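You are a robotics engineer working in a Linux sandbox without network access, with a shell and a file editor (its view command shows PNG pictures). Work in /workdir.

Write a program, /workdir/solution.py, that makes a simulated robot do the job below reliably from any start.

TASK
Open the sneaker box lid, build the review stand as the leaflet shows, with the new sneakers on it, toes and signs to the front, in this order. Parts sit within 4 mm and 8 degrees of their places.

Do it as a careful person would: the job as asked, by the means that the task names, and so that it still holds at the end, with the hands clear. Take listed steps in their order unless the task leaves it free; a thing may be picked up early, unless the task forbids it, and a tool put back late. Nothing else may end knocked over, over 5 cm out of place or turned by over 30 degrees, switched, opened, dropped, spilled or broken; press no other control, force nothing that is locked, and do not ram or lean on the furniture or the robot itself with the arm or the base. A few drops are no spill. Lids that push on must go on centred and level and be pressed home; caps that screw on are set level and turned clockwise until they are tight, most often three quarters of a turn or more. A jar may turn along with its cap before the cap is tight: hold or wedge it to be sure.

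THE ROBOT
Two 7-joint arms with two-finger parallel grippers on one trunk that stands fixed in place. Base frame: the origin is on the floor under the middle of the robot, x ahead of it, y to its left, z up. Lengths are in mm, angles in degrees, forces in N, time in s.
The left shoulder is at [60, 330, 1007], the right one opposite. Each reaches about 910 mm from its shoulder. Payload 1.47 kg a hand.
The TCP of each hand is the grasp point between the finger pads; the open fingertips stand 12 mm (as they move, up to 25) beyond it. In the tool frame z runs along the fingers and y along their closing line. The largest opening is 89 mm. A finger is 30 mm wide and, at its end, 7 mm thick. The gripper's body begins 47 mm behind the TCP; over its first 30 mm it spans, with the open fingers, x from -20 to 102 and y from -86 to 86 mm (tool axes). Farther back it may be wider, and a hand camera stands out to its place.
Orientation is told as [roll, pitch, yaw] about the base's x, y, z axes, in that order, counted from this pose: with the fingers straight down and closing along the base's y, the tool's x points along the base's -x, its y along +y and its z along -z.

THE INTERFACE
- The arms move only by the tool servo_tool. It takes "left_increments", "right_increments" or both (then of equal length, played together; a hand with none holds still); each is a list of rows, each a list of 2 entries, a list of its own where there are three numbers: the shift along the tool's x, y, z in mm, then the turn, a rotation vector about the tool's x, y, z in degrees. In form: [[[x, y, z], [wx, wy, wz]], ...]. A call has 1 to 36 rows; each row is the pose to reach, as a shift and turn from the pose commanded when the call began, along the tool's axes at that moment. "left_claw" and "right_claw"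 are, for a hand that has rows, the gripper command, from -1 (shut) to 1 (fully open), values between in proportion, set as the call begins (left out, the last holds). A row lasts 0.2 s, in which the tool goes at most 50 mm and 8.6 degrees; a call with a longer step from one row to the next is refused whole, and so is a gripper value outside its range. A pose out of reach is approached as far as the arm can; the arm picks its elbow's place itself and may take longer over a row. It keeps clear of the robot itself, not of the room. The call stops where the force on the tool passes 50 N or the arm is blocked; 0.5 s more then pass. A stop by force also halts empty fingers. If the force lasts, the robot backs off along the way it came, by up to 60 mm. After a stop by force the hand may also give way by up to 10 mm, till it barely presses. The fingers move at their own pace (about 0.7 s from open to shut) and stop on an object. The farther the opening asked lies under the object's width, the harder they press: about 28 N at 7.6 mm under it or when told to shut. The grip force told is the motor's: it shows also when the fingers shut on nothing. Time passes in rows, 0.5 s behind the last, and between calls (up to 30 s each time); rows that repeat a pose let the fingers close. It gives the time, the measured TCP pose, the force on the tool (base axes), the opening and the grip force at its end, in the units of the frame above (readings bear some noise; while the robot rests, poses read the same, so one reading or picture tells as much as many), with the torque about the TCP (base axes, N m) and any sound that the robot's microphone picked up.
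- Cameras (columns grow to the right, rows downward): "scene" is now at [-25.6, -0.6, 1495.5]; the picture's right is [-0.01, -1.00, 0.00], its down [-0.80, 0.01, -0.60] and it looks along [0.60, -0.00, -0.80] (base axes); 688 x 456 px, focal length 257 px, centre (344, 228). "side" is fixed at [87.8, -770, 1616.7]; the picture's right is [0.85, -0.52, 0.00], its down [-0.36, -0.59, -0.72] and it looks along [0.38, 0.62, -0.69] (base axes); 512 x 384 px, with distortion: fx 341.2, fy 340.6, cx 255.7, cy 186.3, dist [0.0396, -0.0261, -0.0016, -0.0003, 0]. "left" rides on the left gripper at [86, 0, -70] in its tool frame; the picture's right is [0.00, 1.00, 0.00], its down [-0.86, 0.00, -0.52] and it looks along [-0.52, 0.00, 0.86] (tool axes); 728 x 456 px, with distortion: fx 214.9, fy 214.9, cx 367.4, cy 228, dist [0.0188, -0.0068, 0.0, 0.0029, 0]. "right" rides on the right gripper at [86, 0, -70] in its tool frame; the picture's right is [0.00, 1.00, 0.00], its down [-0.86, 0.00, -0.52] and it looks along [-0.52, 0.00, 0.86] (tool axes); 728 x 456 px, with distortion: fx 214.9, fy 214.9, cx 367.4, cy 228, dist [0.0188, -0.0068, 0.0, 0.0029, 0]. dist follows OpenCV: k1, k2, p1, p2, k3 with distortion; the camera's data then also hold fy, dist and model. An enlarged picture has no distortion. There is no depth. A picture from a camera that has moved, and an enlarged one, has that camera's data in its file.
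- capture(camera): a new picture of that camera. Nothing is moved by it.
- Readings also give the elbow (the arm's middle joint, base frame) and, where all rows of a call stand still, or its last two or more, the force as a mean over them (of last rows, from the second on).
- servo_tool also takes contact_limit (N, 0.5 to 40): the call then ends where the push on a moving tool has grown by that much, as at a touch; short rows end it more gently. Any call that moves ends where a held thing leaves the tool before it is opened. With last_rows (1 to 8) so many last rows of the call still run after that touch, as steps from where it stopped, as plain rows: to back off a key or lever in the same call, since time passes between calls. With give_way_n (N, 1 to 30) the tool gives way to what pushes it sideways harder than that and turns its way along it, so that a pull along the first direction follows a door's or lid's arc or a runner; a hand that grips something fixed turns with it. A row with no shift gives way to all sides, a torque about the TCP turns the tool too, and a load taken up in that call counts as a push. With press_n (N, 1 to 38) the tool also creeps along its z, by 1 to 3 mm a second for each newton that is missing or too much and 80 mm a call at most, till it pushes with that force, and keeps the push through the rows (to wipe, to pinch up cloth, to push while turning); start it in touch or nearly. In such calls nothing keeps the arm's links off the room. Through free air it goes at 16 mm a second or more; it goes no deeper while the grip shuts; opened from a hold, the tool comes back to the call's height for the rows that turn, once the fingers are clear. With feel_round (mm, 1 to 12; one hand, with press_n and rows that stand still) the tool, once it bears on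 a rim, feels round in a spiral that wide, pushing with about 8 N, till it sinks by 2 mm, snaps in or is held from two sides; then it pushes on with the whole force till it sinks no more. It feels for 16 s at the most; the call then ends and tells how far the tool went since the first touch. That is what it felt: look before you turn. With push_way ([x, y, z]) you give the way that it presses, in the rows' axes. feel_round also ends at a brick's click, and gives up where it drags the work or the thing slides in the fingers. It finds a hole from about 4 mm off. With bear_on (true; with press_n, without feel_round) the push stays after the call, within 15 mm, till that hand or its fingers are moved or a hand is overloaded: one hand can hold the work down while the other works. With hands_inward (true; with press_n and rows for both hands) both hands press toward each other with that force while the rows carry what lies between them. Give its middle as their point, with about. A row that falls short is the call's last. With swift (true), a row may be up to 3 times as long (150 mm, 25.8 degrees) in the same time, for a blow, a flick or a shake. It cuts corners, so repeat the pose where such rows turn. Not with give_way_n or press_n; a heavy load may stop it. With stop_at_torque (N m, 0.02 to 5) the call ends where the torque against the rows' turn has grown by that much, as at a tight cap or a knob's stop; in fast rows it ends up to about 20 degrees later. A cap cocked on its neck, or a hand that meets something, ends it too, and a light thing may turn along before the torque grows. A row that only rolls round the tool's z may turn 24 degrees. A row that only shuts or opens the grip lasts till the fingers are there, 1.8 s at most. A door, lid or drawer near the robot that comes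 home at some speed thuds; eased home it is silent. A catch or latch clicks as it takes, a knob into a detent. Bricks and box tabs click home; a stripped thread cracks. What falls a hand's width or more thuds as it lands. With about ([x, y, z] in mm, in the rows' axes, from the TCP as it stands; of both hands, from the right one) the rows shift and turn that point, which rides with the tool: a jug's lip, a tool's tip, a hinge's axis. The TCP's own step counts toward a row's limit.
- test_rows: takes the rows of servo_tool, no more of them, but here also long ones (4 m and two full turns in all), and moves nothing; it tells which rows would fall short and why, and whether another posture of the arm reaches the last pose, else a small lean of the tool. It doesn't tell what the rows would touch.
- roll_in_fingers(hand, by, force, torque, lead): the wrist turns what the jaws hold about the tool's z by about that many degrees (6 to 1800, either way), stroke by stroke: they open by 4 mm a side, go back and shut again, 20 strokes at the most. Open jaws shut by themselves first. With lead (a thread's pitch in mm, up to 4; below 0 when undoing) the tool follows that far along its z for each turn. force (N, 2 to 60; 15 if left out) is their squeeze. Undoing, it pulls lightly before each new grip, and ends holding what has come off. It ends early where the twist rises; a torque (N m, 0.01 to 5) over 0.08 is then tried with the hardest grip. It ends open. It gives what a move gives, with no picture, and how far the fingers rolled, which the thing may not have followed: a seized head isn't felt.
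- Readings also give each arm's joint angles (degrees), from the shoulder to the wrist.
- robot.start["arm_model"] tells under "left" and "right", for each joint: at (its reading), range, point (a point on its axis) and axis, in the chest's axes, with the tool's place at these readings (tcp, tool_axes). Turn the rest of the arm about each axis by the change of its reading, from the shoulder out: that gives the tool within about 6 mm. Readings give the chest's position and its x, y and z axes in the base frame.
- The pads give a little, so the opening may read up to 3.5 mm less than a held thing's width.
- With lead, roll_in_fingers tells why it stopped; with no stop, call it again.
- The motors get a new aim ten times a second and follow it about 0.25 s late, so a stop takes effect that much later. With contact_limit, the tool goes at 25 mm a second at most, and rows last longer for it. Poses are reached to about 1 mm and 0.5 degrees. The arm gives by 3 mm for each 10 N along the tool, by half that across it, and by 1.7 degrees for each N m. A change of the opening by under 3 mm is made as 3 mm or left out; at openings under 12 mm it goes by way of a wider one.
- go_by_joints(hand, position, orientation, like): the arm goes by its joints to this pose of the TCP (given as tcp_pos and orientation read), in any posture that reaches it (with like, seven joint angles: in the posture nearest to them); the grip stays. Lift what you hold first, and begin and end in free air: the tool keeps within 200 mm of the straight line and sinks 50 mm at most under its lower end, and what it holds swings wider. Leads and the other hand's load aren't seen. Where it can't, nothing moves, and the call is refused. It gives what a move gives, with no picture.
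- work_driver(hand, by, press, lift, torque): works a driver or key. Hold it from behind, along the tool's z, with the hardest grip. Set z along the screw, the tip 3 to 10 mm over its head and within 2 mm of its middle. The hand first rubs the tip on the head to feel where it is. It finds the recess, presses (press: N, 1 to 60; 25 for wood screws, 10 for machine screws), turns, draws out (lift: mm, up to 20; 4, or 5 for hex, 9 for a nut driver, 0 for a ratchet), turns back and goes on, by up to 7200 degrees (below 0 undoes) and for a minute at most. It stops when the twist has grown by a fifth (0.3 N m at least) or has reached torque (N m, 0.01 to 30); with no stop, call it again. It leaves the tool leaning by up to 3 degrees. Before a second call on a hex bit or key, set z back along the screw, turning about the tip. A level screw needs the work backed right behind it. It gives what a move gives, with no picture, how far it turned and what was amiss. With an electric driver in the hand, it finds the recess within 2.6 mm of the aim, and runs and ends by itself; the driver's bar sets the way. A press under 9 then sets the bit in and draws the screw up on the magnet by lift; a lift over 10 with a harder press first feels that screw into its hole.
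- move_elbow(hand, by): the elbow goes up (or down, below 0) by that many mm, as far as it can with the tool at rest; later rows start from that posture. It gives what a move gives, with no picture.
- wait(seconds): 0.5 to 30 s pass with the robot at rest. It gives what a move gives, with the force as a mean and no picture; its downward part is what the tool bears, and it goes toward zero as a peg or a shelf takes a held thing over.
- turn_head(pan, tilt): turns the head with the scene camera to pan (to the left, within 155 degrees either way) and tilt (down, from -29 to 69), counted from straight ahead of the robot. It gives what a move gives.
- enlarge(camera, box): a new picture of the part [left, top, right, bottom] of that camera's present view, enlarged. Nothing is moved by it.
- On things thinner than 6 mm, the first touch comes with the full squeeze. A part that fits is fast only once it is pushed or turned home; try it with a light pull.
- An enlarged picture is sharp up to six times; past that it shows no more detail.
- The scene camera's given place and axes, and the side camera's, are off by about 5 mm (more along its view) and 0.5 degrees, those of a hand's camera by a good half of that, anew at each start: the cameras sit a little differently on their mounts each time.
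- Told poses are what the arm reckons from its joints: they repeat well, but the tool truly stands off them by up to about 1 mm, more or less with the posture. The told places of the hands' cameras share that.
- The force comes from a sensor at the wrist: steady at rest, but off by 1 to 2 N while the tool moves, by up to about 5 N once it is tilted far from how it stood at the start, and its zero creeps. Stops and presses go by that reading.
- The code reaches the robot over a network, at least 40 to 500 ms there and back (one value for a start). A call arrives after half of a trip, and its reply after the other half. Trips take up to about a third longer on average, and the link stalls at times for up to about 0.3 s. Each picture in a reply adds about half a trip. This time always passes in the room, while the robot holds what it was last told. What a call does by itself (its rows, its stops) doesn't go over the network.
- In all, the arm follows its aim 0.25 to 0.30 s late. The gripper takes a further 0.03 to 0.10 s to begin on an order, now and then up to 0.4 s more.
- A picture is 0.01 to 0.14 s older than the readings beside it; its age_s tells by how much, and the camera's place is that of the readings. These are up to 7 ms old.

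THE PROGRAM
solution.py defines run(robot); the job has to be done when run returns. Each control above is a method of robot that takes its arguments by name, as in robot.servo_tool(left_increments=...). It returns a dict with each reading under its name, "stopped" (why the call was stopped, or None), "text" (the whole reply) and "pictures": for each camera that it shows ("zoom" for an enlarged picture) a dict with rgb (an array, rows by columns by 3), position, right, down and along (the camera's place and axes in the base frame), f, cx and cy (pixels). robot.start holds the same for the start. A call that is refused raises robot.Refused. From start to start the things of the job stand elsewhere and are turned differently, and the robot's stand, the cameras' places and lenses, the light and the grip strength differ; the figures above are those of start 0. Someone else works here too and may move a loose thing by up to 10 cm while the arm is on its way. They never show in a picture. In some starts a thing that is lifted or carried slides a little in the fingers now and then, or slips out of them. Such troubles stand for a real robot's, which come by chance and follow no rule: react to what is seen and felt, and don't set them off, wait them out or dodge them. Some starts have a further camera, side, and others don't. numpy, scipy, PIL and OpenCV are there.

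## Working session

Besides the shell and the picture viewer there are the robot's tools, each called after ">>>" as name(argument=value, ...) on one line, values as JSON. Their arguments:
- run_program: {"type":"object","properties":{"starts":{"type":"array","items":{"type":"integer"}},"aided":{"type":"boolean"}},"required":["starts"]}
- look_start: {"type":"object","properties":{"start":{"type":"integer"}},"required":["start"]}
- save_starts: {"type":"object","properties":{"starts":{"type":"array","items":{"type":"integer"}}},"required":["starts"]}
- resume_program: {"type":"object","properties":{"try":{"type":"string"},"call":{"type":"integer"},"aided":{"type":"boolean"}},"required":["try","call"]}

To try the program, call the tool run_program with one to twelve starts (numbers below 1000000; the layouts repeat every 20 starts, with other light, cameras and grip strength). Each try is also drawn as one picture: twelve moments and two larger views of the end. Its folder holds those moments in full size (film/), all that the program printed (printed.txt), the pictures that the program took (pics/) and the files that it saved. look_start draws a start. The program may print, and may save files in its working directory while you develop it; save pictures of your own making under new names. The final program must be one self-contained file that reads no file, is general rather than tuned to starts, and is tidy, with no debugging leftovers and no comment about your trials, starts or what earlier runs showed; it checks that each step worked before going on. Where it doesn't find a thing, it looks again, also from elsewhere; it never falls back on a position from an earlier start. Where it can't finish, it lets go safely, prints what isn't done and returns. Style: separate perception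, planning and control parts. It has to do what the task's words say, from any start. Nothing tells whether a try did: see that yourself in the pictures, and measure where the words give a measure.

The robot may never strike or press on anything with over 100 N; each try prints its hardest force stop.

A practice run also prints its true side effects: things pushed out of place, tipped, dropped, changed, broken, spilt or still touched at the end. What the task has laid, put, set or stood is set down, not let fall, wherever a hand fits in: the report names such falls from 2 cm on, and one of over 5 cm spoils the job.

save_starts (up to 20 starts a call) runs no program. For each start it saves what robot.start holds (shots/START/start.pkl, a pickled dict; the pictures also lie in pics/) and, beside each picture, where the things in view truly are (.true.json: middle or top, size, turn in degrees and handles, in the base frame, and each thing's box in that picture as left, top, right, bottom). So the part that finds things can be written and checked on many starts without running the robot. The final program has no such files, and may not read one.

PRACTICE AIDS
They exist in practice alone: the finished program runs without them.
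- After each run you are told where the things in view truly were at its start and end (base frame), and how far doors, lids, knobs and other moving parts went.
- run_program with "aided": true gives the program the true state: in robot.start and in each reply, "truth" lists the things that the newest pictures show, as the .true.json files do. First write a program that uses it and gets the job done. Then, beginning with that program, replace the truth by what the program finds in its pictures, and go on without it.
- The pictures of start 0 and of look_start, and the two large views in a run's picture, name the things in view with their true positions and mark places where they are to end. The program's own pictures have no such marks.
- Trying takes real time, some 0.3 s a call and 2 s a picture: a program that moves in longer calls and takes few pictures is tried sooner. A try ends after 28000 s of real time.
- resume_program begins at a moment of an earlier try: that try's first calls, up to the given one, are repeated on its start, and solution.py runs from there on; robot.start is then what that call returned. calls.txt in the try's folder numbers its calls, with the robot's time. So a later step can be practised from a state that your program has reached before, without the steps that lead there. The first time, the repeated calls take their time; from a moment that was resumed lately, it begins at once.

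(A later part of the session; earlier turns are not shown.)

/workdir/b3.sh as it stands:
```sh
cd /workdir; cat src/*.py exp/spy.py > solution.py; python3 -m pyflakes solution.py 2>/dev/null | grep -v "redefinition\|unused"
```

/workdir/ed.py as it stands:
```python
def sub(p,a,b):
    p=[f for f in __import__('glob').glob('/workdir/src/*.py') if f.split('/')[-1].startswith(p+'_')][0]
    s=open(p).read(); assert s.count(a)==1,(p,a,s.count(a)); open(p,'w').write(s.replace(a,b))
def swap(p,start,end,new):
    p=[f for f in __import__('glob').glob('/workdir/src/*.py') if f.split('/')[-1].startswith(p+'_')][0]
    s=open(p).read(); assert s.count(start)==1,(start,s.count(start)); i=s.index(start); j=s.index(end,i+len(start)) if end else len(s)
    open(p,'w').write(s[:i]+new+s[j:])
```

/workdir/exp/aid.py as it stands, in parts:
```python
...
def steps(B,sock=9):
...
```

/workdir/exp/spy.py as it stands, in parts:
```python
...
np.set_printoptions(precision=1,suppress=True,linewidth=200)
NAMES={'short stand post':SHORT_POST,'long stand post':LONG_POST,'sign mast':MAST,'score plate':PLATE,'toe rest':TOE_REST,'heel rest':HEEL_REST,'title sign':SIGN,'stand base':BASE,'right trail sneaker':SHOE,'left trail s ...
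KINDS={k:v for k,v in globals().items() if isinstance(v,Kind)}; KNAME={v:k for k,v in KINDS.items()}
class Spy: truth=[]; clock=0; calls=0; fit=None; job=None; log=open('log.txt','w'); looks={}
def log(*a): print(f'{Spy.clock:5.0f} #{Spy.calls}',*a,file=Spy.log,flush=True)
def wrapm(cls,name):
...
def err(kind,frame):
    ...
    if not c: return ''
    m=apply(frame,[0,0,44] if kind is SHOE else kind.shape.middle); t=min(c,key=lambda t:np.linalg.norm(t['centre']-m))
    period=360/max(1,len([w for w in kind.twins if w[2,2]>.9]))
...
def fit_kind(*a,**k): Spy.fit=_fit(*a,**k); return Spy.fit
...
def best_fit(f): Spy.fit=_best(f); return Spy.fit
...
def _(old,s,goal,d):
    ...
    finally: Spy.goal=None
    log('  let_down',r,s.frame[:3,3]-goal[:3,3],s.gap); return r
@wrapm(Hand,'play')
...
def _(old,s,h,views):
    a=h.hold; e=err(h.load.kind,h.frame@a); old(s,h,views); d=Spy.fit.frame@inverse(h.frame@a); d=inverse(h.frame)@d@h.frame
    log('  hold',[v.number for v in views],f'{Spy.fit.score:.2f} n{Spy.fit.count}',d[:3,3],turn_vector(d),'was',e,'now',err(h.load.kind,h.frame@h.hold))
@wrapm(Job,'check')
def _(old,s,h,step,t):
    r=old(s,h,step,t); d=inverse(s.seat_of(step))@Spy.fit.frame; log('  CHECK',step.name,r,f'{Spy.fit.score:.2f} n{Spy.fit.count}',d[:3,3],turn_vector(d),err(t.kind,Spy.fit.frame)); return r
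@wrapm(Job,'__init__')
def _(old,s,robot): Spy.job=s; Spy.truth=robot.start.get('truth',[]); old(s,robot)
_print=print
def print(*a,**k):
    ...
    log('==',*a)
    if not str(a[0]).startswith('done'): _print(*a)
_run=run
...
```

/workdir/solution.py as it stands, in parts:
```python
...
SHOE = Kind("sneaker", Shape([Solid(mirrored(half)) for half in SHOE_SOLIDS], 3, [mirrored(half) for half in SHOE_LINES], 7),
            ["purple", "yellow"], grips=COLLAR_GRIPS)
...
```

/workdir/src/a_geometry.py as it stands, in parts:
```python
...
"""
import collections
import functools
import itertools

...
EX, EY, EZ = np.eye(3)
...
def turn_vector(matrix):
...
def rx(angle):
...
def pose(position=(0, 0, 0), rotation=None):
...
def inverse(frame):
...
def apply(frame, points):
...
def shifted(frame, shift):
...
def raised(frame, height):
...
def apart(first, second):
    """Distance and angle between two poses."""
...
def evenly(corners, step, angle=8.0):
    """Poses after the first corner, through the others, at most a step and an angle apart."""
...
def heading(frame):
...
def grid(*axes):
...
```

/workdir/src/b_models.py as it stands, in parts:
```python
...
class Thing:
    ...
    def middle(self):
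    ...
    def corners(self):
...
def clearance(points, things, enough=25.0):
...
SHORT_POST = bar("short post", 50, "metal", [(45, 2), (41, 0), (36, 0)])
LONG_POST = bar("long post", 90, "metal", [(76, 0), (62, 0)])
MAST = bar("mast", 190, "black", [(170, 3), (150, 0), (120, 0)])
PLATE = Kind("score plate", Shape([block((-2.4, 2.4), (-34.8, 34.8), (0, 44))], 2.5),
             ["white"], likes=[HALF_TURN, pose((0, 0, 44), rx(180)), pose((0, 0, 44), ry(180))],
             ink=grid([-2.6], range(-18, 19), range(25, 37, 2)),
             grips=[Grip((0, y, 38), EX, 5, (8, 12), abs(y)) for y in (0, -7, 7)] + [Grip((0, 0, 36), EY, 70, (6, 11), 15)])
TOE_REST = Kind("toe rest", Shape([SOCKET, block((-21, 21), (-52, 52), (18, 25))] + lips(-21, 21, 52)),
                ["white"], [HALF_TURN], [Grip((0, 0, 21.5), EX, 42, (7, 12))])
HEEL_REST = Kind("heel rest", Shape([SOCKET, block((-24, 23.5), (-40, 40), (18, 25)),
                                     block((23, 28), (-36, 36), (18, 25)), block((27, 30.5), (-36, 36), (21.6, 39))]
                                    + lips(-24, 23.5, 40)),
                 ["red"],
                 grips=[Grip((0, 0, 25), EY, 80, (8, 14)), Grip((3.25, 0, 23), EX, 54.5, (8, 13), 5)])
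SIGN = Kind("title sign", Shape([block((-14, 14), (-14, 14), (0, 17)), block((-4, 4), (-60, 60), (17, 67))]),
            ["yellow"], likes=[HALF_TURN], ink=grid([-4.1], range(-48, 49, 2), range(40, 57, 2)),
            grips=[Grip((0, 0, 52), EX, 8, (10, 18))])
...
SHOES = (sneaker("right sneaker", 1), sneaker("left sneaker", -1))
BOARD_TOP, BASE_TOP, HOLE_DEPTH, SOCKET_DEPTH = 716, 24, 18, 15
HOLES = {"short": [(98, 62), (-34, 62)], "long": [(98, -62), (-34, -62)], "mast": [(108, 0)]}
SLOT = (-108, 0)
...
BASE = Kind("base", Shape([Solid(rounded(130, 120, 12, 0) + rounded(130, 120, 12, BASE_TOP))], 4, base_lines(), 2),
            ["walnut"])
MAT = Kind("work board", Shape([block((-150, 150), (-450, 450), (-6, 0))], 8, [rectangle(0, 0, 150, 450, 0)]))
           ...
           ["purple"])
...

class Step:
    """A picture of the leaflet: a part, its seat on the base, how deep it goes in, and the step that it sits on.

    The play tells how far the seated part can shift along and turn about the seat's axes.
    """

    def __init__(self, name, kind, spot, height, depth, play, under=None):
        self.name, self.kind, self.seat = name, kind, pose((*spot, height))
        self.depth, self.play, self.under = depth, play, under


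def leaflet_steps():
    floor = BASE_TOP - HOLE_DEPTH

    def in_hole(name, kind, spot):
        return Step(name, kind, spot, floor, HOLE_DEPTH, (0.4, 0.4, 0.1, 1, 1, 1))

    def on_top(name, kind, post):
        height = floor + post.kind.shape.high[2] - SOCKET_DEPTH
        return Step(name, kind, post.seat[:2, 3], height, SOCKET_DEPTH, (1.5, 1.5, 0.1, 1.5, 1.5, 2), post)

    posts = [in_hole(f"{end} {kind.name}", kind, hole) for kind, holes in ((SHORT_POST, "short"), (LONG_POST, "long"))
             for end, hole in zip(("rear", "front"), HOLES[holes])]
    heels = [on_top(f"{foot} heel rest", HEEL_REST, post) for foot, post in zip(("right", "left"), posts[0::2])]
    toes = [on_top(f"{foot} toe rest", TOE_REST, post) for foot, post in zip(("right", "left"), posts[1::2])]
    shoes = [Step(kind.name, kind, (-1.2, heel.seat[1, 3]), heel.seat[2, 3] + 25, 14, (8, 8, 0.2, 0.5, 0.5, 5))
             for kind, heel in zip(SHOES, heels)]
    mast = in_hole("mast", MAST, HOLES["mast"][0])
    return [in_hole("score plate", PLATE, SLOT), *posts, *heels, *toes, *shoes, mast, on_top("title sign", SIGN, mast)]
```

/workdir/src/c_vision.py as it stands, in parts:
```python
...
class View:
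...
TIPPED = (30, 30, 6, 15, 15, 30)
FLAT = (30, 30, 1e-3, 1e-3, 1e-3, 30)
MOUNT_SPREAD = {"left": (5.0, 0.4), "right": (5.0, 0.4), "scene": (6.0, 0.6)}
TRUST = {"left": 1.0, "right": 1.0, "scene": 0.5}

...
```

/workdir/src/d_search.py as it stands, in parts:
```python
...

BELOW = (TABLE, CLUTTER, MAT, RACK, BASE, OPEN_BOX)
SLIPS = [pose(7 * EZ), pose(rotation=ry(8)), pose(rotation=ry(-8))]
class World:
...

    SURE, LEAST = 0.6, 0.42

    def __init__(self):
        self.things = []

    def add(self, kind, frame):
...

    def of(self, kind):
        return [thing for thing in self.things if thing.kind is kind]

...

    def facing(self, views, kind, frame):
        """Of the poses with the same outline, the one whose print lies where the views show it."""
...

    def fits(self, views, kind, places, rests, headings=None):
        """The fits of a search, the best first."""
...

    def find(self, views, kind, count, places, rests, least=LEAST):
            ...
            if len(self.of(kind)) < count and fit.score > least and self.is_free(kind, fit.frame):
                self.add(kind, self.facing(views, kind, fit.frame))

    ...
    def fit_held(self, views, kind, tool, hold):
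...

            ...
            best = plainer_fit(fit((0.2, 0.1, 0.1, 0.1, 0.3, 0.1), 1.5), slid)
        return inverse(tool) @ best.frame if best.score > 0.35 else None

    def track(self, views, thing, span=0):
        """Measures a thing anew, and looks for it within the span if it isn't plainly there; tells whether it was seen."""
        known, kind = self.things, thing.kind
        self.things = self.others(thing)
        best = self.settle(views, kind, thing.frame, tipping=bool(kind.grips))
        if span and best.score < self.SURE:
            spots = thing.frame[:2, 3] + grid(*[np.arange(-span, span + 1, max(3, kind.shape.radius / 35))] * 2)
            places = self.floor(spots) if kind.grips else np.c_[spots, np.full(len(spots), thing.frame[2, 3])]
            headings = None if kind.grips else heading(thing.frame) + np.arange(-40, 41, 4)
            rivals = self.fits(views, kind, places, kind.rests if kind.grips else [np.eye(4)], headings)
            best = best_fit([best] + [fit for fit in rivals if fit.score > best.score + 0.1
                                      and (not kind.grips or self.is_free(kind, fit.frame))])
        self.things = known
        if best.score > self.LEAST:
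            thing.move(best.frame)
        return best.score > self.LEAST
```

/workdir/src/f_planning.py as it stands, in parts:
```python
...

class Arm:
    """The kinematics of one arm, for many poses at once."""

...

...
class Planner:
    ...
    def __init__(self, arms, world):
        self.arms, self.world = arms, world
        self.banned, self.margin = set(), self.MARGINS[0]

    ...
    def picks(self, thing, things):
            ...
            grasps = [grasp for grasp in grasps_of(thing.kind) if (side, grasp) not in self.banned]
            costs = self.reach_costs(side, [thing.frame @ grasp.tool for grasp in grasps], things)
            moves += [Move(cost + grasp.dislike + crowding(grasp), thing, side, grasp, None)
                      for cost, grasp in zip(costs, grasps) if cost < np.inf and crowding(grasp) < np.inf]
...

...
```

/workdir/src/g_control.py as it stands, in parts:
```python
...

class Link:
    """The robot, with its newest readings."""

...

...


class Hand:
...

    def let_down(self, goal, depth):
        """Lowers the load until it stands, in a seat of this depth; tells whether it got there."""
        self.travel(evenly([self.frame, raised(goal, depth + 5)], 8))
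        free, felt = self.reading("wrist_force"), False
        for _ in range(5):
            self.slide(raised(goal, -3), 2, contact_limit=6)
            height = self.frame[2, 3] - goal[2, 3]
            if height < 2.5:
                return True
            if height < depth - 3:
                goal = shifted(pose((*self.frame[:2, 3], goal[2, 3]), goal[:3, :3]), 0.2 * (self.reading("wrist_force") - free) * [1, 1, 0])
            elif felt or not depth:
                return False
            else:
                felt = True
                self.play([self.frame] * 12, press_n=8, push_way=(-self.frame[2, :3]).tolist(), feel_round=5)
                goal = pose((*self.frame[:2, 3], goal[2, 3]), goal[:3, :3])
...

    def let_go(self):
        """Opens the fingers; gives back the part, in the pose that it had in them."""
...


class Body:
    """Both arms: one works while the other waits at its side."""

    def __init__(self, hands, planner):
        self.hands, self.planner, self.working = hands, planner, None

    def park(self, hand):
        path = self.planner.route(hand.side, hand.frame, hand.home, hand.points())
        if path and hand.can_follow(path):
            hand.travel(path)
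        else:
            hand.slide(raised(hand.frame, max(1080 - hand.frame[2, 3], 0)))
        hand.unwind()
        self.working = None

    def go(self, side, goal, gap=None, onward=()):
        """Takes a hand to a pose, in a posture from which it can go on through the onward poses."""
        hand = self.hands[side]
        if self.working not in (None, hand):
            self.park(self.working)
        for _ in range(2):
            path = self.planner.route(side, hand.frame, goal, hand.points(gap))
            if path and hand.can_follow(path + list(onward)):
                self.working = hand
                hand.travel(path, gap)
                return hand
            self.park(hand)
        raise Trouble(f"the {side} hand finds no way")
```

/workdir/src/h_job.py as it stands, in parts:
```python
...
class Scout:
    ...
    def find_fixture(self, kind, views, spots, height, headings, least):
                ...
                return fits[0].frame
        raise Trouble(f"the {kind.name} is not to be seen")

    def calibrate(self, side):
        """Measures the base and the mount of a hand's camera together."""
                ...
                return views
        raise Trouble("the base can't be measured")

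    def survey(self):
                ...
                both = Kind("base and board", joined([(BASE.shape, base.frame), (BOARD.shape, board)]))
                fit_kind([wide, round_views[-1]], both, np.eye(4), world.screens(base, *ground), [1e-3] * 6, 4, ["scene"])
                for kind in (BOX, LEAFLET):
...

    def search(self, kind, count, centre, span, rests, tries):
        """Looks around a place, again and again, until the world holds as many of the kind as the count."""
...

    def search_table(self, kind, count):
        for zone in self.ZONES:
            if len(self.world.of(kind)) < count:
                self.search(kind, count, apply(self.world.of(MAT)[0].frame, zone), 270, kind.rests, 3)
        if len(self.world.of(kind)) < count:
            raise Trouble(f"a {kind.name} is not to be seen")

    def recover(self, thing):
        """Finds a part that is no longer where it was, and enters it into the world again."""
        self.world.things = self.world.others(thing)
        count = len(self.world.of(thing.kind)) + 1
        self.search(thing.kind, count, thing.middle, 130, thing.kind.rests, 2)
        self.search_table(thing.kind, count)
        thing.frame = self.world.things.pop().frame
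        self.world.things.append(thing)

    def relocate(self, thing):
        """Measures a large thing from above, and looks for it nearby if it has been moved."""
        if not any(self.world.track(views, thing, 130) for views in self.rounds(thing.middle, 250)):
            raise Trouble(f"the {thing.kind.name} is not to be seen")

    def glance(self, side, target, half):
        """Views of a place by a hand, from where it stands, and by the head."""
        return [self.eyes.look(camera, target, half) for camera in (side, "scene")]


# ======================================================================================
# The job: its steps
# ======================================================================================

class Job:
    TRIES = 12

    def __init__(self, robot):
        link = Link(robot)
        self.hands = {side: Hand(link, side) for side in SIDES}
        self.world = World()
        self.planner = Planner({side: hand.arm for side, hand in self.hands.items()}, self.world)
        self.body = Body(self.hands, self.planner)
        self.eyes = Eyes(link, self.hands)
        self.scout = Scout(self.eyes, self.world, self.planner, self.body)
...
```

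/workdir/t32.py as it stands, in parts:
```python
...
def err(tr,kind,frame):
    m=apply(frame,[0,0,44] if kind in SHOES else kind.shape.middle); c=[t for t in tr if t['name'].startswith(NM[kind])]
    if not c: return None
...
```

```bash
cd /workdir && cat > e1.py <<'E'
from ed import *
# models: steps know what they sit on
swap('b','class Step:',None,'''class Step:
    """A picture of the leaflet: a part, its seat on the base, how deep it goes in, and the steps that it sits on.

    The play tells how far the seated part can shift along and turn about the seat's axes.
    """

    def __init__(self, name, kind, spot, height, depth, play, under=()):
        self.name, self.kind, self.seat = name, kind, pose((*spot, height))
        self.depth, self.play, self.under = depth, play, under


def leaflet_steps():
    floor = BASE_TOP - HOLE_DEPTH

    def in_hole(name, kind, spot):
        return Step(name, kind, spot, floor, HOLE_DEPTH, (0.4, 0.4, 0.1, 1, 1, 1))

    def on_top(name, kind, post):
        height = floor + post.kind.shape.high[2] - SOCKET_DEPTH
        return Step(name, kind, post.seat[:2, 3], height, SOCKET_DEPTH, (1.5, 1.5, 0.1, 1.5, 1.5, 2), [post])

    posts = [in_hole(f"{end} {kind.name}", kind, hole) for kind, holes in ((SHORT_POST, "short"), (LONG_POST, "long"))
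             for end, hole in zip(("rear", "front"), HOLES[holes])]
    heels = [on_top(f"{foot} heel rest", HEEL_REST, post) for foot, post in zip(("right", "left"), posts[0::2])]
    toes = [on_top(f"{foot} toe rest", TOE_REST, post) for foot, post in zip(("right", "left"), posts[1::2])]
    shoes = [Step(kind.name, kind, (-1.2, heel.seat[1, 3]), heel.seat[2, 3] + 25, 14, (8, 8, 0.2, 0.5, 0.5, 5), [heel, toe])
             for kind, heel, toe in zip(SHOES, heels, toes)]
    mast = in_hole("mast", MAST, HOLES["mast"][0])
    return [in_hole("score plate", PLATE, SLOT), *posts, *heels, *toes, *shoes, mast, on_top("title sign", SIGN, mast)]
''')
# world
sub('d','''    def of(self, kind):
''','''    def remove(self, thing):
        self.things = self.others(thing)
        for carrier in self.things:
            carrier.riders = [rider for rider in carrier.riders if rider is not thing]

    def of(self, kind):
''')
swap('d','    def facing(','    def fits(','''    def facing(self, views, kind, frame, loyalty=0.0):
        """Of the poses with the same outline, the one whose print lies where the views show it."""
        if kind.ink is None:
            return frame
        screens = [screen for screen in self.screens() if screen[1] is not frame]
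        merits = [ink_seen(views, kind, frame @ like, screens) - loyalty * (k > 0) for k, like in enumerate(kind.likes)]
        return frame @ kind.likes[np.argmax(merits)]

''')
swap('d','    def track(',None,'''    def track(self, views, thing, span=0):
        """Measures a thing anew, and looks for it within the span if it isn't plainly there; tells whether it was seen."""
        known, kind = self.things, thing.kind
        self.things = self.others(thing, *(thing.riders if span else ()))
        best = self.settle(views, kind, thing.frame, tipping=bool(kind.grips))
        if span and best.score < self.SURE:
            spots = thing.frame[:2, 3] + grid(*[np.arange(-span, span + 1, max(3, kind.shape.radius / 35))] * 2)
            places = self.floor(spots) if kind.grips else np.c_[spots, np.full(len(spots), thing.frame[2, 3])]
            headings = None if kind.grips else heading(thing.frame) + np.arange(-40, 41, 4)
            rivals = self.fits(views, kind, places, kind.rests if kind.grips else [np.eye(4)], headings)
            best = best_fit([best] + [fit for fit in rivals if fit.score > best.score + 0.1
                                      and (not kind.grips or self.is_free(kind, fit.frame))])
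            best.frame = self.facing(views, kind, best.frame)
        self.things = known
        if best.score > self.LEAST:
            thing.move(best.frame)
        return best.score > self.LEAST

    def track_seated(self, views, thing, seat, play):
        """Measures a part that should sit in a seat, within this play; tells whether it was seen."""
        kind, screens = thing.kind, self.screens(thing)
        seated = best_fit(fit_kind(views, kind, seat, screens, play, reach, basis=seat) for reach in (2, 4))
        free = best_fit(fit_kind(views, kind, thing.frame, screens, (5, 5, 5, 4, 4, 4), reach) for reach in (2, 6))
        best = plainer_fit(seated, free)
        if best.score > self.FAINT:
            thing.frame = best.frame
            thing.frame = self.facing(views, kind, best.frame, 0.15)
        return best.score > self.FAINT

    def tie(self, view, thing):
        """Corrects the camera of this one view by a thing whose pose is known."""
        view.mounts = dict(view.mounts)
        fit_kind([view], thing.kind, thing.frame, self.screens(thing), FIXED, 3, [view.camera])
''')
sub('d','SURE, LEAST = 0.6, 0.42','SURE, LEAST, FAINT = 0.6, 0.42, 0.35')
sub('d','if best.score > 0.35 else None','if best.score > self.FAINT else None')
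sub('c','''FLAT = (30, 30, 1e-3, 1e-3, 1e-3, 30)
''','''FLAT = (30, 30, 1e-3, 1e-3, 1e-3, 30)
FIXED = (1e-3,) * 6
''')
# planner
sub('f','self.banned, self.margin = set(), self.MARGINS[0]','self.banned, self.margin, self.working = set(), self.MARGINS[0], None')
sub('f','''            costs = self.reach_costs(side, [thing.frame @ grasp.tool for grasp in grasps], things)
''','''            costs = self.reach_costs(side, [thing.frame @ grasp.tool for grasp in grasps], things) + 6 * (side != self.working)
''')
# control
sub('g','''class Link:''','''class Hopeless(Exception):
    """Trying again won't help."""


class Link:''')
swap('g','    def let_down(','    def let_go(','''    def let_down(self, goal, depth):
        """Lowers the load until it stands, in a hole of this depth; tells how far above the goal that is."""
        def height():
            return self.frame[2, 3] - goal[2, 3]

        self.travel(evenly([self.frame, raised(goal, depth + 5)], 8))
        self.slide(raised(goal, -3 if depth else -10), 2, contact_limit=6)
        if depth and height() > depth - 4:
            self.play([self.frame] * 12, press_n=8, push_way=(-self.frame[2, :3]).tolist(), feel_round=5)
        last = np.inf
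        while depth and 2.5 < height() < last - 0.5:
            last = height()
            self.slide(raised(self.frame, -3 - last), 2, contact_limit=7)
        return height()

''')
swap('g','class Body:',None,'''class Body:
    """Both arms: one works while the other waits at its side."""

    def __init__(self, hands, planner):
        self.hands, self.planner = hands, planner

    def park(self, side):
        hand = self.hands[side]
        path = self.planner.route(side, hand.frame, hand.home, hand.points())
        if path and hand.can_follow(path):
            hand.travel(path)
        else:
            hand.slide(raised(hand.frame, max(1080 - hand.frame[2, 3], 0)))
        hand.unwind()
        self.planner.working = None

    def go(self, side, goal, gap=None, onward=()):
        """Takes a hand to a pose, in a posture from which it can go on through the onward poses."""
        hand = self.hands[side]
        if self.planner.working not in (None, side):
            self.park(self.planner.working)
        for _ in range(2):
            path = self.planner.route(side, hand.frame, goal, hand.points(gap))
            if path and hand.can_follow(path + list(onward)):
                self.planner.working = side
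                hand.travel(path, gap)
                return hand
            self.park(side)
        raise Trouble(f"the {side} hand finds no way")
''')
sub('a','import collections\n','import collections\nimport contextlib\n')
sub('h','[1e-3] * 6','FIXED')
swap('h','    def search(self, kind, count, centre',None,'''    def search_table(self, kind, count):
        """Looks over the table, zone by zone, until the world holds as many of the kind as the count."""
        for zone in self.ZONES:
            centre = apply(self.world.of(MAT)[0].frame, zone)
            places = self.world.floor(centre[:2] + grid(*[np.arange(-270, 271, 3)] * 2))
            rounds = self.rounds(centre, 270 + 0.5 * kind.shape.radius)
            for _ in range(3):
                if len(self.world.of(kind)) == count:
                    return
                self.world.find(next(rounds), kind, count, places, kind.rests)
        if len(self.world.of(kind)) < count:
            raise Hopeless(f"a {kind.name} is not to be seen")

    def recover(self, thing):
        """Finds a part that is no longer where it was, or whose floor has been moved."""
        for floor in self.world.of(BASE) + self.world.of(OPEN_BOX):
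            if clearance(thing.middle[None], [floor], 100) < 100:
                self.relocate(floor)
        rounds = self.rounds(thing.middle, 130 + 0.5 * thing.kind.shape.radius)
        if not any(self.world.track(views, thing, 130) for views in itertools.islice(rounds, 2)):
            self.world.remove(thing)
            self.search_table(thing.kind, len(self.world.of(thing.kind)) + 1)
            thing.frame = self.world.things.pop().frame
            self.world.things.append(thing)

    def relocate(self, thing):
        """Measures a large thing from above, and looks for it nearby if it has been moved."""
        if not any(self.world.track(views, thing, 130) for views in self.rounds(thing.middle, 250)):
            raise Hopeless(f"the {thing.kind.name} is not to be seen")

    def glance(self, side, target, half):
        """Views of a place by a hand, from where it stands, and by the head."""
        return [self.eyes.look(camera, target, half) for camera in (side, "scene")]

    def on_base(self, views):
        """Measures the base by the hand's views and ties the head's view, the last, to it; tells whether it was seen."""
        base = self.world.of(BASE)[0]
        seen = self.world.track(views[:-1], base)
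        if seen:
            self.world.tie(views[-1], base)
        return seen


# ======================================================================================
# The job: its steps
# ======================================================================================

class Job:
    """Placed holds the parts by their steps, and lost those that have to be found again."""

    TRIES, STROKES = 12, 8

    def __init__(self, robot):
        link = Link(robot)
        self.hands = {side: Hand(link, side) for side in SIDES}
        self.world = World()
        self.planner = Planner({side: hand.arm for side, hand in self.hands.items()}, self.world)
        self.body = Body(self.hands, self.planner)
        self.eyes = Eyes(link, self.hands)
        self.scout = Scout(self.eyes, self.world, self.planner, self.body)
        self.steps, self.placed, self.lost = leaflet_steps(), {}, []
        self.tries = collections.Counter()
        self.opened = self.to_review = False

    @property
    def base(self):
        return self.world.of(BASE)[0]

    def tasks(self):
        """What is still to do, the most pressing first, each with an action that brings it nearer."""
        for hand in self.hands.values():
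            if hand.load:
                yield f"set down the {hand.load.kind.name}", functools.partial(self.free, hand)
        if self.lost:
            yield f"find the {self.lost[-1].kind.name}", self.find_lost
        if not self.opened:
            yield "open the lid", self.open_lid
        if self.to_review:
            yield "look the stand over", self.review
        steering = "turn the base to the front"
        if 0 < len(self.placed) < 9 and self.tries[steering] < self.STROKES and self.planner.base_way(self.base):
            yield steering, self.face_front
        for step in self.steps:
            if step not in self.placed:
                yield f"place the {step.name}", functools.partial(self.mount, step)

    def run(self):
        for hand in self.hands.values():
            hand.unwind()
        self.scout.survey()
        while task := next(self.tasks(), None):
            name, action = task
            self.tries[name] += 1
            if self.tries[name] > self.TRIES:
                raise Hopeless(f"could not {name}")
            try:
                action()
            except Trouble as trouble:
                print(f"trying to {name}: {trouble}")

    def finish(self):
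        """Leaves both hands empty and out of the way."""
        for hand in self.hands.values():
            with contextlib.suppress(Trouble):
                if hand.load:
                    self.free(hand)
            with contextlib.suppress(Trouble):
                if hand.load:
                    hand.slide(raised(hand.frame, -300), 5, contact_limit=5)
                    self.release(hand)
        with contextlib.suppress(Trouble):
            if self.planner.working:
                self.body.park(self.planner.working)

    def free(self, hand):
        """Notes a load that has slipped out, or sets down one that is still held."""
        if hand.grips(hand.grasp.width):
            held = Move(0, hand.load, hand.side, Grasp(inverse(hand.hold), hand.grasp.width), None)
            move = self.planner.set_aside([held], self.world.things)
            if move is None:
                raise Trouble("there is no room for it")
            self.stage(hand, move.place)
        else:
            thing = hand.let_go()
            thing.frame = raised(thing.frame, BOARD_TOP - thing.corners[:, 2].min())
            self.world.things.append(thing)
            self.lost.append(thing)
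            self.to_review = bool(self.placed)

    def find_lost(self):
        self.scout.recover(self.lost[-1])
        self.lost.pop()

    def open_lid(self):
        """Leads the lid over its hinge; it counts as open once both sneakers are seen in the box."""
        if self.world.of(BOX):
            box = self.world.of(BOX)[0]
            self.scout.relocate(box)
            side, path = self.planner.lid_stroke(box)
            hand, planned = self.body.go(side, path[0], LID_GAP, path[1:]), box.frame
            if not self.world.track(self.scout.glance(side, box.middle, 190), box) or apart(planned, box.frame)[0] > 6:
                return
            path = [box.frame @ inverse(planned) @ frame for frame in path]
            stopped = hand.play(evenly([hand.frame] + path[:3], 5) + evenly(path[2:], 20))
            hand.slide(raised(hand.frame, 150) if not stopped else hand.frame @ pose(-60 * EZ))
            box.kind, box.riders = OPEN_BOX, [self.world.add(LID, box.frame @ pose(HINGE, rx(-LID_OPEN)))]
        box, most = self.world.of(OPEN_BOX)[0], 0
        for views in itertools.islice(self.scout.rounds(box.middle, 220), 3):
            self.world.track(views, box, 110)
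            places = self.world.floor(apply(box.frame, grid(range(-30, 31, 3), range(-90, 91, 3), [0]))[:, :2])
            most = max(most, self.world.find_pair(views, places))
            if most == 2:
                box.riders += [self.world.of(kind)[0] for kind in SHOES]
                self.opened = True
                return
        if not most:
            self.world.remove(box.riders[0])
            box.kind = BOX

    def face_front(self):
        """One stroke that turns or draws the base, with the score plate as its handle."""
        base, plate = self.base, self.placed[self.steps[0]]
        way = self.planner.base_way(base)
        pick, count = self.planner.base_stroke(base, plate, way)
        if pick is None:
            raise Trouble("no hand can lead the base")
        grip, planned = inverse(base.frame) @ raised(plate.frame @ pick.grasp.tool, 2), base.frame
        hand = self.body.go(pick.side, hover(plate, plate.frame @ pick.grasp.tool), pick.grasp.opening)
        if self.world.track([self.eyes.look(pick.side, plate.middle, 130)], base) and apart(planned, base.frame)[0] < 6:
            self.grab(hand, pick)
            hand.play([frame @ grip for frame in way[:count]])
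            hand.set_gap(pick.grasp.opening)
            base.move(hand.frame @ inverse(grip))
            hand.slide(raised(hand.frame, 70))
        self.scout.relocate(base)

    def seat_of(self, step):
        """A step's place: on the base, or on top of its post as that truly stands."""
        seat = self.base.frame @ step.seat
        if len(step.under) == 1:
            post = self.placed[step.under[0]]
            seat[:2, 3] = apply(post.frame, post.kind.shape.high[2] * EZ)[:2]
        return seat

    def mount(self, step):
        """Makes one move toward getting a part into the step's seat."""
        loose = self.world.others(*self.placed.values())
        choices = [thing for thing in loose if thing.kind is step.kind]
        if any(self.accept(step, thing) for thing in choices):
            return
        move, direct = self.planner.next_move(choices, self.seat_of(step), [thing for thing in loose if thing.kind in PARTS])
        if move is None:
            self.planner.banned.clear()
            self.lost += choices
            raise Trouble("no grasp fits")
        twin = inverse(self.seat_of(step)) @ move.place
        try:
            hand = self.take(move)
            if hand and direct:
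                self.insert(hand, step, twin)
                self.check(hand, step, move.thing)
            elif hand:
                self.stage(hand, move.place)
        except Trouble:
            self.planner.banned.add((move.side, move.grasp))
            raise

    def grab(self, hand, move):
        tool = move.thing.frame @ move.grasp.tool
        try:
            hand.pinch(tool, move.grasp.width)
        except Trouble:
            self.lost.append(move.thing)
            hand.set_gap(move.grasp.opening)
            hand.slide(hover(move.thing, tool), 10)
            raise

    def take(self, move):
        """Picks a part up after a last look; gives the hand, or nothing if the part wasn't where it was planned for."""
        thing, planned = move.thing, move.thing.frame
        tool = planned @ move.grasp.tool
        hand = self.body.go(move.side, hover(thing, tool), move.grasp.opening, [tool])
        if not self.world.track([self.eyes.look(move.side, thing.middle, thing.kind.shape.radius + 35)], thing):
            self.lost.append(thing)
            return None
        if np.any(np.array(apart(planned, thing.frame)) > (6, 8)):
            return None
        self.grab(hand, move)
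        hand.load, hand.hold, hand.grasp = thing, inverse(move.grasp.tool), move.grasp
        self.world.remove(thing)
        hand.travel(evenly([hand.frame, raised(hand.frame, 24)], 4) + evenly([raised(hand.frame, 24), raised(hand.frame, 45)], 10))
        return hand

    def measure_hold(self, hand, views):
        for view in views:
            view.own = [screen for screen in view.own if screen[0] is not hand.load.kind.shape]
        hold = self.world.fit_held(views, hand.load.kind, hand.frame, hand.hold)
        hand.hold = hand.hold if hold is None else hold

    def insert(self, hand, step, twin):
        """Brings the load over its seat, measures both there, and sets it in."""
        def goal():
            return self.seat_of(step) @ twin @ inverse(hand.hold)

        for _ in range(4):
            aim = goal()
            self.body.go(hand.side, raised(aim, step.depth + 24), onward=[aim])
            views = self.scout.glance(hand.side, self.seat_of(step)[:3, 3] + 30 * EZ, 150)
            if not self.scout.on_base(views):
                self.scout.relocate(self.base)
                continue
            if len(step.under) == 1:
                self.track_step(views, step.under[0], self.placed[step.under[0]])
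            self.measure_hold(hand, views)
            if np.any(np.array(apart(aim, goal())) > (8, 8)):
                continue
            if step.kind in SHOES:
                short = shifted(goal(), -6 * self.base.frame[:3, 0])
                hand.travel(evenly([hand.frame, raised(short, step.depth + 10)], 8))
                hand.slide(raised(short, 5), 4, contact_limit=4)
            if hand.let_down(goal(), 0 if step.kind in SHOES else step.depth) < 0.4 * step.depth:
                self.release(hand)
                return
            hand.slide(raised(aim, step.depth + 24), 8)
        raise Trouble("it does not go in")

    def stage(self, hand, place):
        """Sets the load down where it can wait."""
        goal = place @ inverse(hand.hold)
        depth = HOLE_DEPTH if clearance(place[None, :3, 3] + 9 * EZ, self.world.of(RACK)) < 0 else 0
        self.body.go(hand.side, raised(goal, depth + 24), onward=[goal])
        self.measure_hold(hand, self.scout.glance(hand.side, place[:3, 3] + 30 * EZ, 120))
        if hand.let_down(place @ inverse(hand.hold), depth) > 9:
            hand.slide(raised(goal, depth + 24), 8)
            raise Trouble("it does not come to stand")
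        self.release(hand)

    def release(self, hand):
        thing = hand.let_go()
        self.world.things.append(thing)
        hand.slide(hover(thing, hand.frame), 10)

    def track_step(self, views, step, thing):
        return self.world.track_seated(views, thing, self.seat_of(step), step.play)

    def check(self, hand, step, thing):
        """Measures a part that has been set in: at a glance where that will do, and else from further angles."""
        half = max(thing.kind.shape.radius + 50, 130)
        glances = [] if step.kind in SHOES else [self.scout.glance(hand.side, thing.middle, half)]
        seen = False
        for views in itertools.chain(glances, itertools.islice(self.scout.rounds(thing.middle, half, hand.side), 2)):
            self.scout.on_base(views)
            if self.track_step(views, step, thing):
                if self.accept(step, thing):
                    return
                if seen:
                    break
                seen = True
        if not seen:
            self.lost.append(thing)
        raise Trouble("it is not seen to sit right")

    def sits(self, step, thing):
        """The part's pose, turned to the twin that matches the step's seat, if it is near enough to that seat."""
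        seat = self.seat_of(step)
        frame = min((thing.frame @ twin for twin in thing.kind.twins), key=lambda option: apart(option, seat)[1])
        shift = frame[:3, 3] - seat[:3, 3]
        allowed = min(2.2 + 0.3 * self.tries[f"place the {step.name}"], 3.8)
        return frame if np.hypot(*shift[:2]) < allowed and abs(shift[2]) < 4 and apart(frame, seat)[1] < 5 else None

    def accept(self, step, thing):
        """Counts a part as placed if it is known to sit in the step's seat."""
        frame = self.sits(step, thing)
        if frame is not None:
            thing.frame, self.placed[step] = frame, thing
            self.base.riders.append(thing)
            self.planner.banned.clear()
            self.to_review = self.to_review or len(self.placed) == len(self.steps)
        return frame is not None

    def review(self):
        """Looks at the parts that bear no others; one that has left its place counts as loose again."""
        doubted = [step for step in self.placed if not any(step in other.under for other in self.placed)]
        for views in itertools.islice(self.scout.rounds(apply(self.base.frame, 110 * EZ), 230), 4):
            self.scout.on_base(views)
            doubted = [step for step in doubted if not self.track_step(views, step, self.placed[step])
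                       or apart(self.placed[step].frame, self.seat_of(step))[0] > 4]
            if not doubted:
                break
        for step in doubted:
            self.lost.append(self.placed.pop(step))
            self.base.riders.remove(self.lost[-1])
        self.to_review = bool(doubted and self.placed)


def run(robot):
    job = Job(robot)
    try:
        job.run()
    except (Trouble, Hopeless) as trouble:
        print("given up:", trouble)
    job.finish()
    left = ["the lid"] * (not job.opened) + [f"the {step.name}" for step in job.steps if step not in job.placed]
    print("not done: " + ", ".join(left) if left else "done: the box is open and the stand is built")
''')
sub('f','''class Arm:''','''def hover(thing, tool):
    """The tool's pose above a part, with the fingertips higher than it."""
    return backed_off(tool, max(60, thing.corners[:, 2].max() - tool[2, 3] + 50))


class Arm:''')
sub('h','''        raise Trouble(f"the {kind.name} is not to be seen")

    def calibrate''','''        raise Hopeless(f"the {kind.name} is not to be seen")

    def calibrate''')
sub('h','''raise Trouble("the base can't be measured")''','''raise Hopeless("the base can't be measured")''')
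E
python3 e1.py && python3 - <<'E'
s=open('/workdir/exp/spy.py').read()
s=s.replace("'right trail sneaker':SHOE,'left trail sneaker':SHOE}","'right trail sneaker':SHOES[0],'left trail sneaker':SHOES[1]}\nRSHOE,LSHOE=SHOES")
s=s.replace('kind is SHOE','kind in SHOES').replace("+(' '+t['name'][:5] if kind in SHOES else '')","")
i=s.index("@wrapm(Job,'check')"); j=s.index("@wrapm(Job,'__init__')")
s=s[:i]+'''@wrapm(Job,'track_step')
def _(old,s,views,step,t):
    r=old(s,views,step,t); d=inverse(s.seat_of(step))@t.frame; log('  seated',step.name,[v.number for v in views],r,f'{Spy.plain[0]:.2f}/{Spy.plain[1]:.2f} n{Spy.fit.count}',d[:3,3],turn_vector(d),err(t.kind,t.frame),Spy.ink[-4:] if t.kind.ink is not None else ''); return r
@wrapm(Job,'accept')
def _(old,s,step,t):
    r=old(s,step,t)
    if r: log('== placed',step.name)
    return r
@wrapm(Planner,'route')
def _(old,s,side,a,b,*k):
    r=old(s,side,a,b,*k)
    if r is None: log('   NO ROUTE',side,a[:3,3],b[:3,3])
    return r
_plainer=plainer_fit
def plainer_fit(a,b): Spy.plain=(a.score,b.score); Spy.fit=_plainer(a,b); return Spy.fit
_ink=ink_seen; Spy.ink=[]
def ink_seen(*a): Spy.ink.append(round(float(_ink(*a)),2)); return Spy.ink[-1]
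for _n in ('review','face_front','find_lost','free','open_lid'):
    def _w(old,s,*a,_n=_n): log('TASK',_n); return old(s,*a)
    wrapm(Job,_n)(_w)
'''+s[j:]
s=s.replace("old(s,h,views); d=Spy.fit.frame@inverse(h.frame@a); d=inverse(h.frame)@d@h.frame","old(s,h,views); d=h.hold@inverse(a)")
s=s.replace("log('  let_down',r,","log('  let_down',")
s=s.replace("if not str(a[0]).startswith('done'): _print(*a)","_print(*a)")
open('/workdir/exp/spy.py','w').write(s)
E
sh b3.sh; grep -n "SHOE" t5.py t21.py; cat t5.py
```

```text
t5.py:11:    for k,x,y,z in((OPEN_BOX,0,11.5,716),(MAT,0,-321,716),(TABLE,0,-321,716),(CLUTTER,0,-321,716),(RACK,0,-321,716),(LEAFLET,259,-241,710),(SHOE,0,66,719),(SHOE,0,-36,719)): W.add(k,pose((X+x,Y+y,z)))
t5.py:21:            ch=[t for t in W.of(st.kind) if t not in done][:1 if st.kind is SHOE else 2]
t21.py:4:    W.things=[t for t in W.things if t.kind not in (SHOE,LID)]; box.kind=BOX
from dev import *
from t11 import thing_of, NAMES
import sys,time
def arms_of(st):
    chest=pose(st['chest position'],np.transpose(st['chest axes'])); return {h:Arm(st['arm_model'][h],chest) for h in('left','right')}
def world_of(s):
    truth=[t for f in glob.glob(f'shots/{s}/pics/*.true.json') for t in json.load(open(f))['things']]
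    seen={(t['name'],tuple(t['centre'])):t for t in truth}; W=World()
    W.things=[thing_of(t) for t in seen.values() if t['name'] in NAMES]
    X,Y,_=[t for t in truth if t['name']=='sneaker box lid'][0]['centre']
    for k,x,y,z in((OPEN_BOX,0,11.5,716),(MAT,0,-321,716),(TABLE,0,-321,716),(CLUTTER,0,-321,716),(RACK,0,-321,716),(LEAFLET,259,-241,710),(SHOE,0,66,719),(SHOE,0,-36,719)): W.add(k,pose((X+x,Y+y,z)))
    W.add(LID,W.of(OPEN_BOX)[0].frame@pose(HINGE,rx(-LID_OPEN)))
    return W,X,Y
if __name__=='__main__':
  pull=sys.argv[1]=='p'
  for s in map(int,sys.argv[2:]):
    A=arms_of(L(f'shots/{s}/start.pkl')); W,X,Y=world_of(s); P=Planner(A,W); b=W.of(BASE)[0]
    done=[]; o=[]; t0=time.time()
    for st in leaflet_steps():
        for _ in range(7):
            ch=[t for t in W.of(st.kind) if t not in done][:1 if st.kind is SHOE else 2]
            m,fin=P.next_move(ch,b.frame@st.seat,[t for t in W.things if t.kind in PARTS and t not in done])
            if m is None: o.append(st.kind.name[:4]+':-----'); ch[0].frame=b.frame@st.seat; done.append(ch[0]); b.riders.append(ch[0]); break
            o.append('%s%s:%s%d/%d'%('' if fin else '*',m.thing.kind.name[:4],m.side[0].upper(),m.cost,180-lean(m.place@m.grasp.tool)))
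            m.thing.frame=m.place
            if fin: done.append(m.thing); b.riders.append(m.thing); break
        if st.kind is PLATE:
            if abs(heading(b.frame))>20: b.move(pose((X-40,Y-283,716)))
            if pull: b.move(shifted(b.frame,[min(0,max(565,X-45)-b.frame[0,3]),0,0]))
    print(s,b.frame[:2,3].round(),*o,'%.0fs'%(time.time()-t0),flush=True)
```

```bash
cd /workdir && cat > e2.py <<'E'
from ed import *
swap('d','    def facing(','    def fits(','')
sub('d','''BELOW = (TABLE''','''def facing(views, kind, frame, screens, loyalty=0.0):
    """Of the poses with the same outline, the one whose print lies where the views show it."""
    if kind.ink is None:
        return frame
    merits = [ink_seen(views, kind, frame @ like, screens) - loyalty * (k > 0) for k, like in enumerate(kind.likes)]
    return frame @ kind.likes[np.argmax(merits)]


BELOW = (TABLE''')
sub('d','self.add(kind, self.facing(views, kind, fit.frame))','self.add(kind, facing(views, kind, fit.frame, self.screens()))')
swap('d','    def track(','    def track_seated(','''    def track(self, views, thing, span=0):
        """Measures a thing anew, and looks for it within the span if it isn't plainly there; tells whether it was seen."""
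        kind = thing.kind
        best = self.settle(views, kind, thing.frame, [thing], tipping=bool(kind.grips))
        if span and best.score < self.SURE:
            rest = World(self.others(thing, *thing.riders))
            spots = thing.frame[:2, 3] + grid(*[np.arange(-span, span + 1, max(3, kind.shape.radius / 35))] * 2)
            if kind.grips:
                rivals = [fit for fit in rest.fits(views, kind, rest.floor(spots), kind.rests) if rest.is_free(kind, fit.frame)]
            else:
                places = np.c_[spots, np.full(len(spots), thing.frame[2, 3])]
                rivals = rest.fits(views, kind, places, [np.eye(4)], heading(thing.frame) + np.arange(-40, 41, 4))
            if rivals and rivals[0].score > best.score + 0.1:
                best = rivals[0]
                best.frame = facing(views, kind, best.frame, rest.screens())
        if best.score > self.LEAST:
            thing.move(best.frame)
        return best.score > self.LEAST

''')
sub('d','''            thing.frame = best.frame
            thing.frame = self.facing(views, kind, best.frame, 0.15)
''','''            thing.frame = facing(views, kind, best.frame, screens, 0.15)
''')
sub('d','''    def __init__(self):
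        self.things = []
''','''    def __init__(self, things=()):
        self.things = list(things)
''')
sub('h','''        steering = "turn the base to the front"
        if 0 < len(self.placed) < 9 and self.tries[steering] < self.STROKES and self.planner.base_way(self.base):
''','''        steering = "turn the base to the front"
        has_handle = self.steps[0] in self.placed and not any(step.kind in SHOES for step in self.placed)
        if has_handle and self.tries[steering] < self.STROKES and self.planner.base_way(self.base):
''')
E
python3 e2.py; sh b3.sh; sed -i 's/(SHOE,0,66,719),(SHOE,0,-36,719)/(SHOES[0],0,66,719),(SHOES[1],0,-36,719)/; s/\[:1 if st.kind is SHOE else 2\]//' t5.py; sed -i 's/(SHOE,LID)/(*SHOES,LID)/' t21.py; grep -n SHOE t11.py
(time python3 t5.py p 0 1 2 3 4 5 6 7 8 9) 2>&1 | cut -c1-260 & (python3 t5.py p 10 11 12 13 14 15 16 17 18 19 2>&1| cut -c1-260 > /tmp/b.txt); wait; cat /tmp/b.txt
```

```text
0 [504. -48.] scor:R26/14 shor:R19/14 shor:R21/0 long:R6/0 long:R6/0 heel:R8/0 heel:R13/0 toe :R11/0 toe :R14/0 righ:L18/5 left:L15/15 mast:R6/0 titl:R6/0 12s
1 [600.  90.] scor:R31/14 shor:L29/30 shor:R66/45 long:R13/14 long:R13/14 heel:L19/14 *mast:R13/14 *heel:R68/30 heel:R28/14 toe :L6/0 toe :R10/0 righ:L16/15 left:L14/15 mast:R31/30 titl:R46/45 6s
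2 [495. -60.] scor:R26/14 shor:R10/0 shor:R10/0 long:R6/0 long:R6/0 heel:R6/0 heel:R8/0 toe :R11/0 toe :L16/14 righ:L18/5 left:R16/15 mast:R6/0 titl:R6/0 12s
3 [600. -10.] scor:R44/14 shor:R36/14 *long:R98/59 shor:R30/30 long:R13/14 long:R13/14 heel:R25/14 heel:R30/14 toe :R6/0 toe :R6/0 righ:L16/15 left:L20/15 mast:R21/14 titl:R31/45 10s
4 [495.  40.] scor:R26/14 shor:R13/0 shor:R18/0 long:R6/0 long:R6/0 heel:R17/0 heel:R14/0 toe :L6/0 toe :R18/14 righ:L18/5 left:L18/5 mast:R6/0 titl:R13/14 13s
5 [ 555. -112.] scor:R45/30 shor:R32/14 shor:R34/30 long:R6/0 long:R6/0 heel:R6/0 heel:R6/0 toe :R7/0 toe :R8/0 righ:L17/15 left:L29/30 mast:R13/14 titl:R11/0 6s
6 [545.  90.] *heel:R6/0 scor:R26/14 shor:R28/30 shor:R42/30 long:R9/0 long:R6/0 heel:L6/0 heel:R11/0 toe :R6/0 toe :R15/0 righ:L18/5 left:L17/15 mast:R24/30 titl:R28/30 11s
7 [600. -60.] scor:R26/14 shor:R35/14 shor:R56/45 long:R13/14 long:R13/14 heel:R21/14 heel:R6/0 toe :R6/0 toe :R28/30 righ:L16/15 left:L28/30 mast:R18/14 titl:R28/45 7s
8 [545. -10.] scor:R26/14 shor:R18/0 shor:R10/0 long:R6/0 long:R6/0 heel:R15/0 heel:R22/0 toe :L6/0 toe :R6/0 righ:L18/5 left:L16/15 mast:R13/0 titl:R17/14 13s
9 [545. -10.] scor:R26/14 shor:R19/14 shor:R15/0 long:R6/0 long:R6/0 heel:R15/0 heel:R13/0 toe :R8/0 toe :R13/0 righ:L18/5 left:L16/15 mast:R13/0 titl:R17/14 12s

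real	1m43.486s
user	1m41.731s
sys	0m0.280s
10 [600.  38.] scor:R40/30 shor:R32/30 shor:R42/30 long:R13/14 long:R13/14 heel:L32/30 heel:R21/14 toe :R6/0 toe :R6/0 righ:L16/15 left:L14/15 mast:R28/30 titl:R37/45 9s
11 [495.  90.] scor:R26/14 shor:L10/0 shor:R17/0 long:R6/0 long:R6/0 heel:R17/14 heel:R12/0 toe :L6/0 toe :R6/0 righ:L18/5 left:L18/5 mast:R13/14 titl:L13/14 15s
12 [600. -60.] scor:R26/14 shor:R19/14 shor:R11/0 long:R13/14 long:R13/14 heel:R23/14 heel:R14/0 toe :R6/0 toe :R6/0 righ:L16/15 left:L28/30 mast:R18/14 titl:R28/45 8s
13 [600.  40.] scor:R26/14 shor:R32/30 shor:R76/59 long:R13/14 long:R13/14 heel:L32/30 *mast:R13/14 heel:R32/30 toe :R6/0 toe :R6/0 righ:L16/15 left:L14/15 mast:R27/30 titl:R37/45 7s
14 [ 600. -110.] scor:R37/14 shor:R32/14 *mast:R16/14 *long:R13/14 *heel:R62/30 *shor:R73/59 shor:R10/0 long:R6/0 long:R36/14 heel:R15/0 heel:R6/0 toe :R6/0 toe :R6/0 righ:L16/15 left:L39/40 mast:R15/14 titl:R25/30 23s
15 [565. -46.] scor:R26/14 shor:R28/30 *mast:R6/0 *shor:R134/14 shor:R73/45 long:R6/0 long:R13/14 heel:R14/0 heel:R13/0 toe :R6/0 toe :R7/0 righ:L18/5 left:L18/15 mast:R13/14 titl:R19/14 20s
16 [455. -12.] scor:R26/14 shor:R10/0 shor:R24/0 long:R6/0 long:R6/0 heel:R7/0 heel:R8/0 toe :L6/0 toe :R21/0 righ:L18/5 left:L18/15 mast:R6/0 titl:R6/0 13s
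17 [521. -55.] scor:R26/14 shor:R10/0 shor:R32/14 long:R6/0 long:R6/0 heel:R7/0 heel:R11/0 toe :R6/0 toe :R14/0 righ:L18/5 left:L15/15 mast:R6/0 titl:R8/0 11s
18 [565.  44.] scor:R26/14 shor:R25/14 *long:R26/14 *shor:R71/75 shor:R10/0 long:R7/0 long:R6/0 heel:L17/14 heel:R9/0 toe :L6/0 toe :R8/0 righ:L18/5 left:L16/15 mast:R20/14 titl:R27/30 21s
19 [600.  40.] scor:R26/14 shor:R28/30 shor:R38/30 long:R13/14 long:R13/14 heel:R24/30 heel:R27/14 toe :R6/0 toe :R6/0 righ:L16/15 left:L14/15 mast:R28/30 titl:R37/45 6s
```

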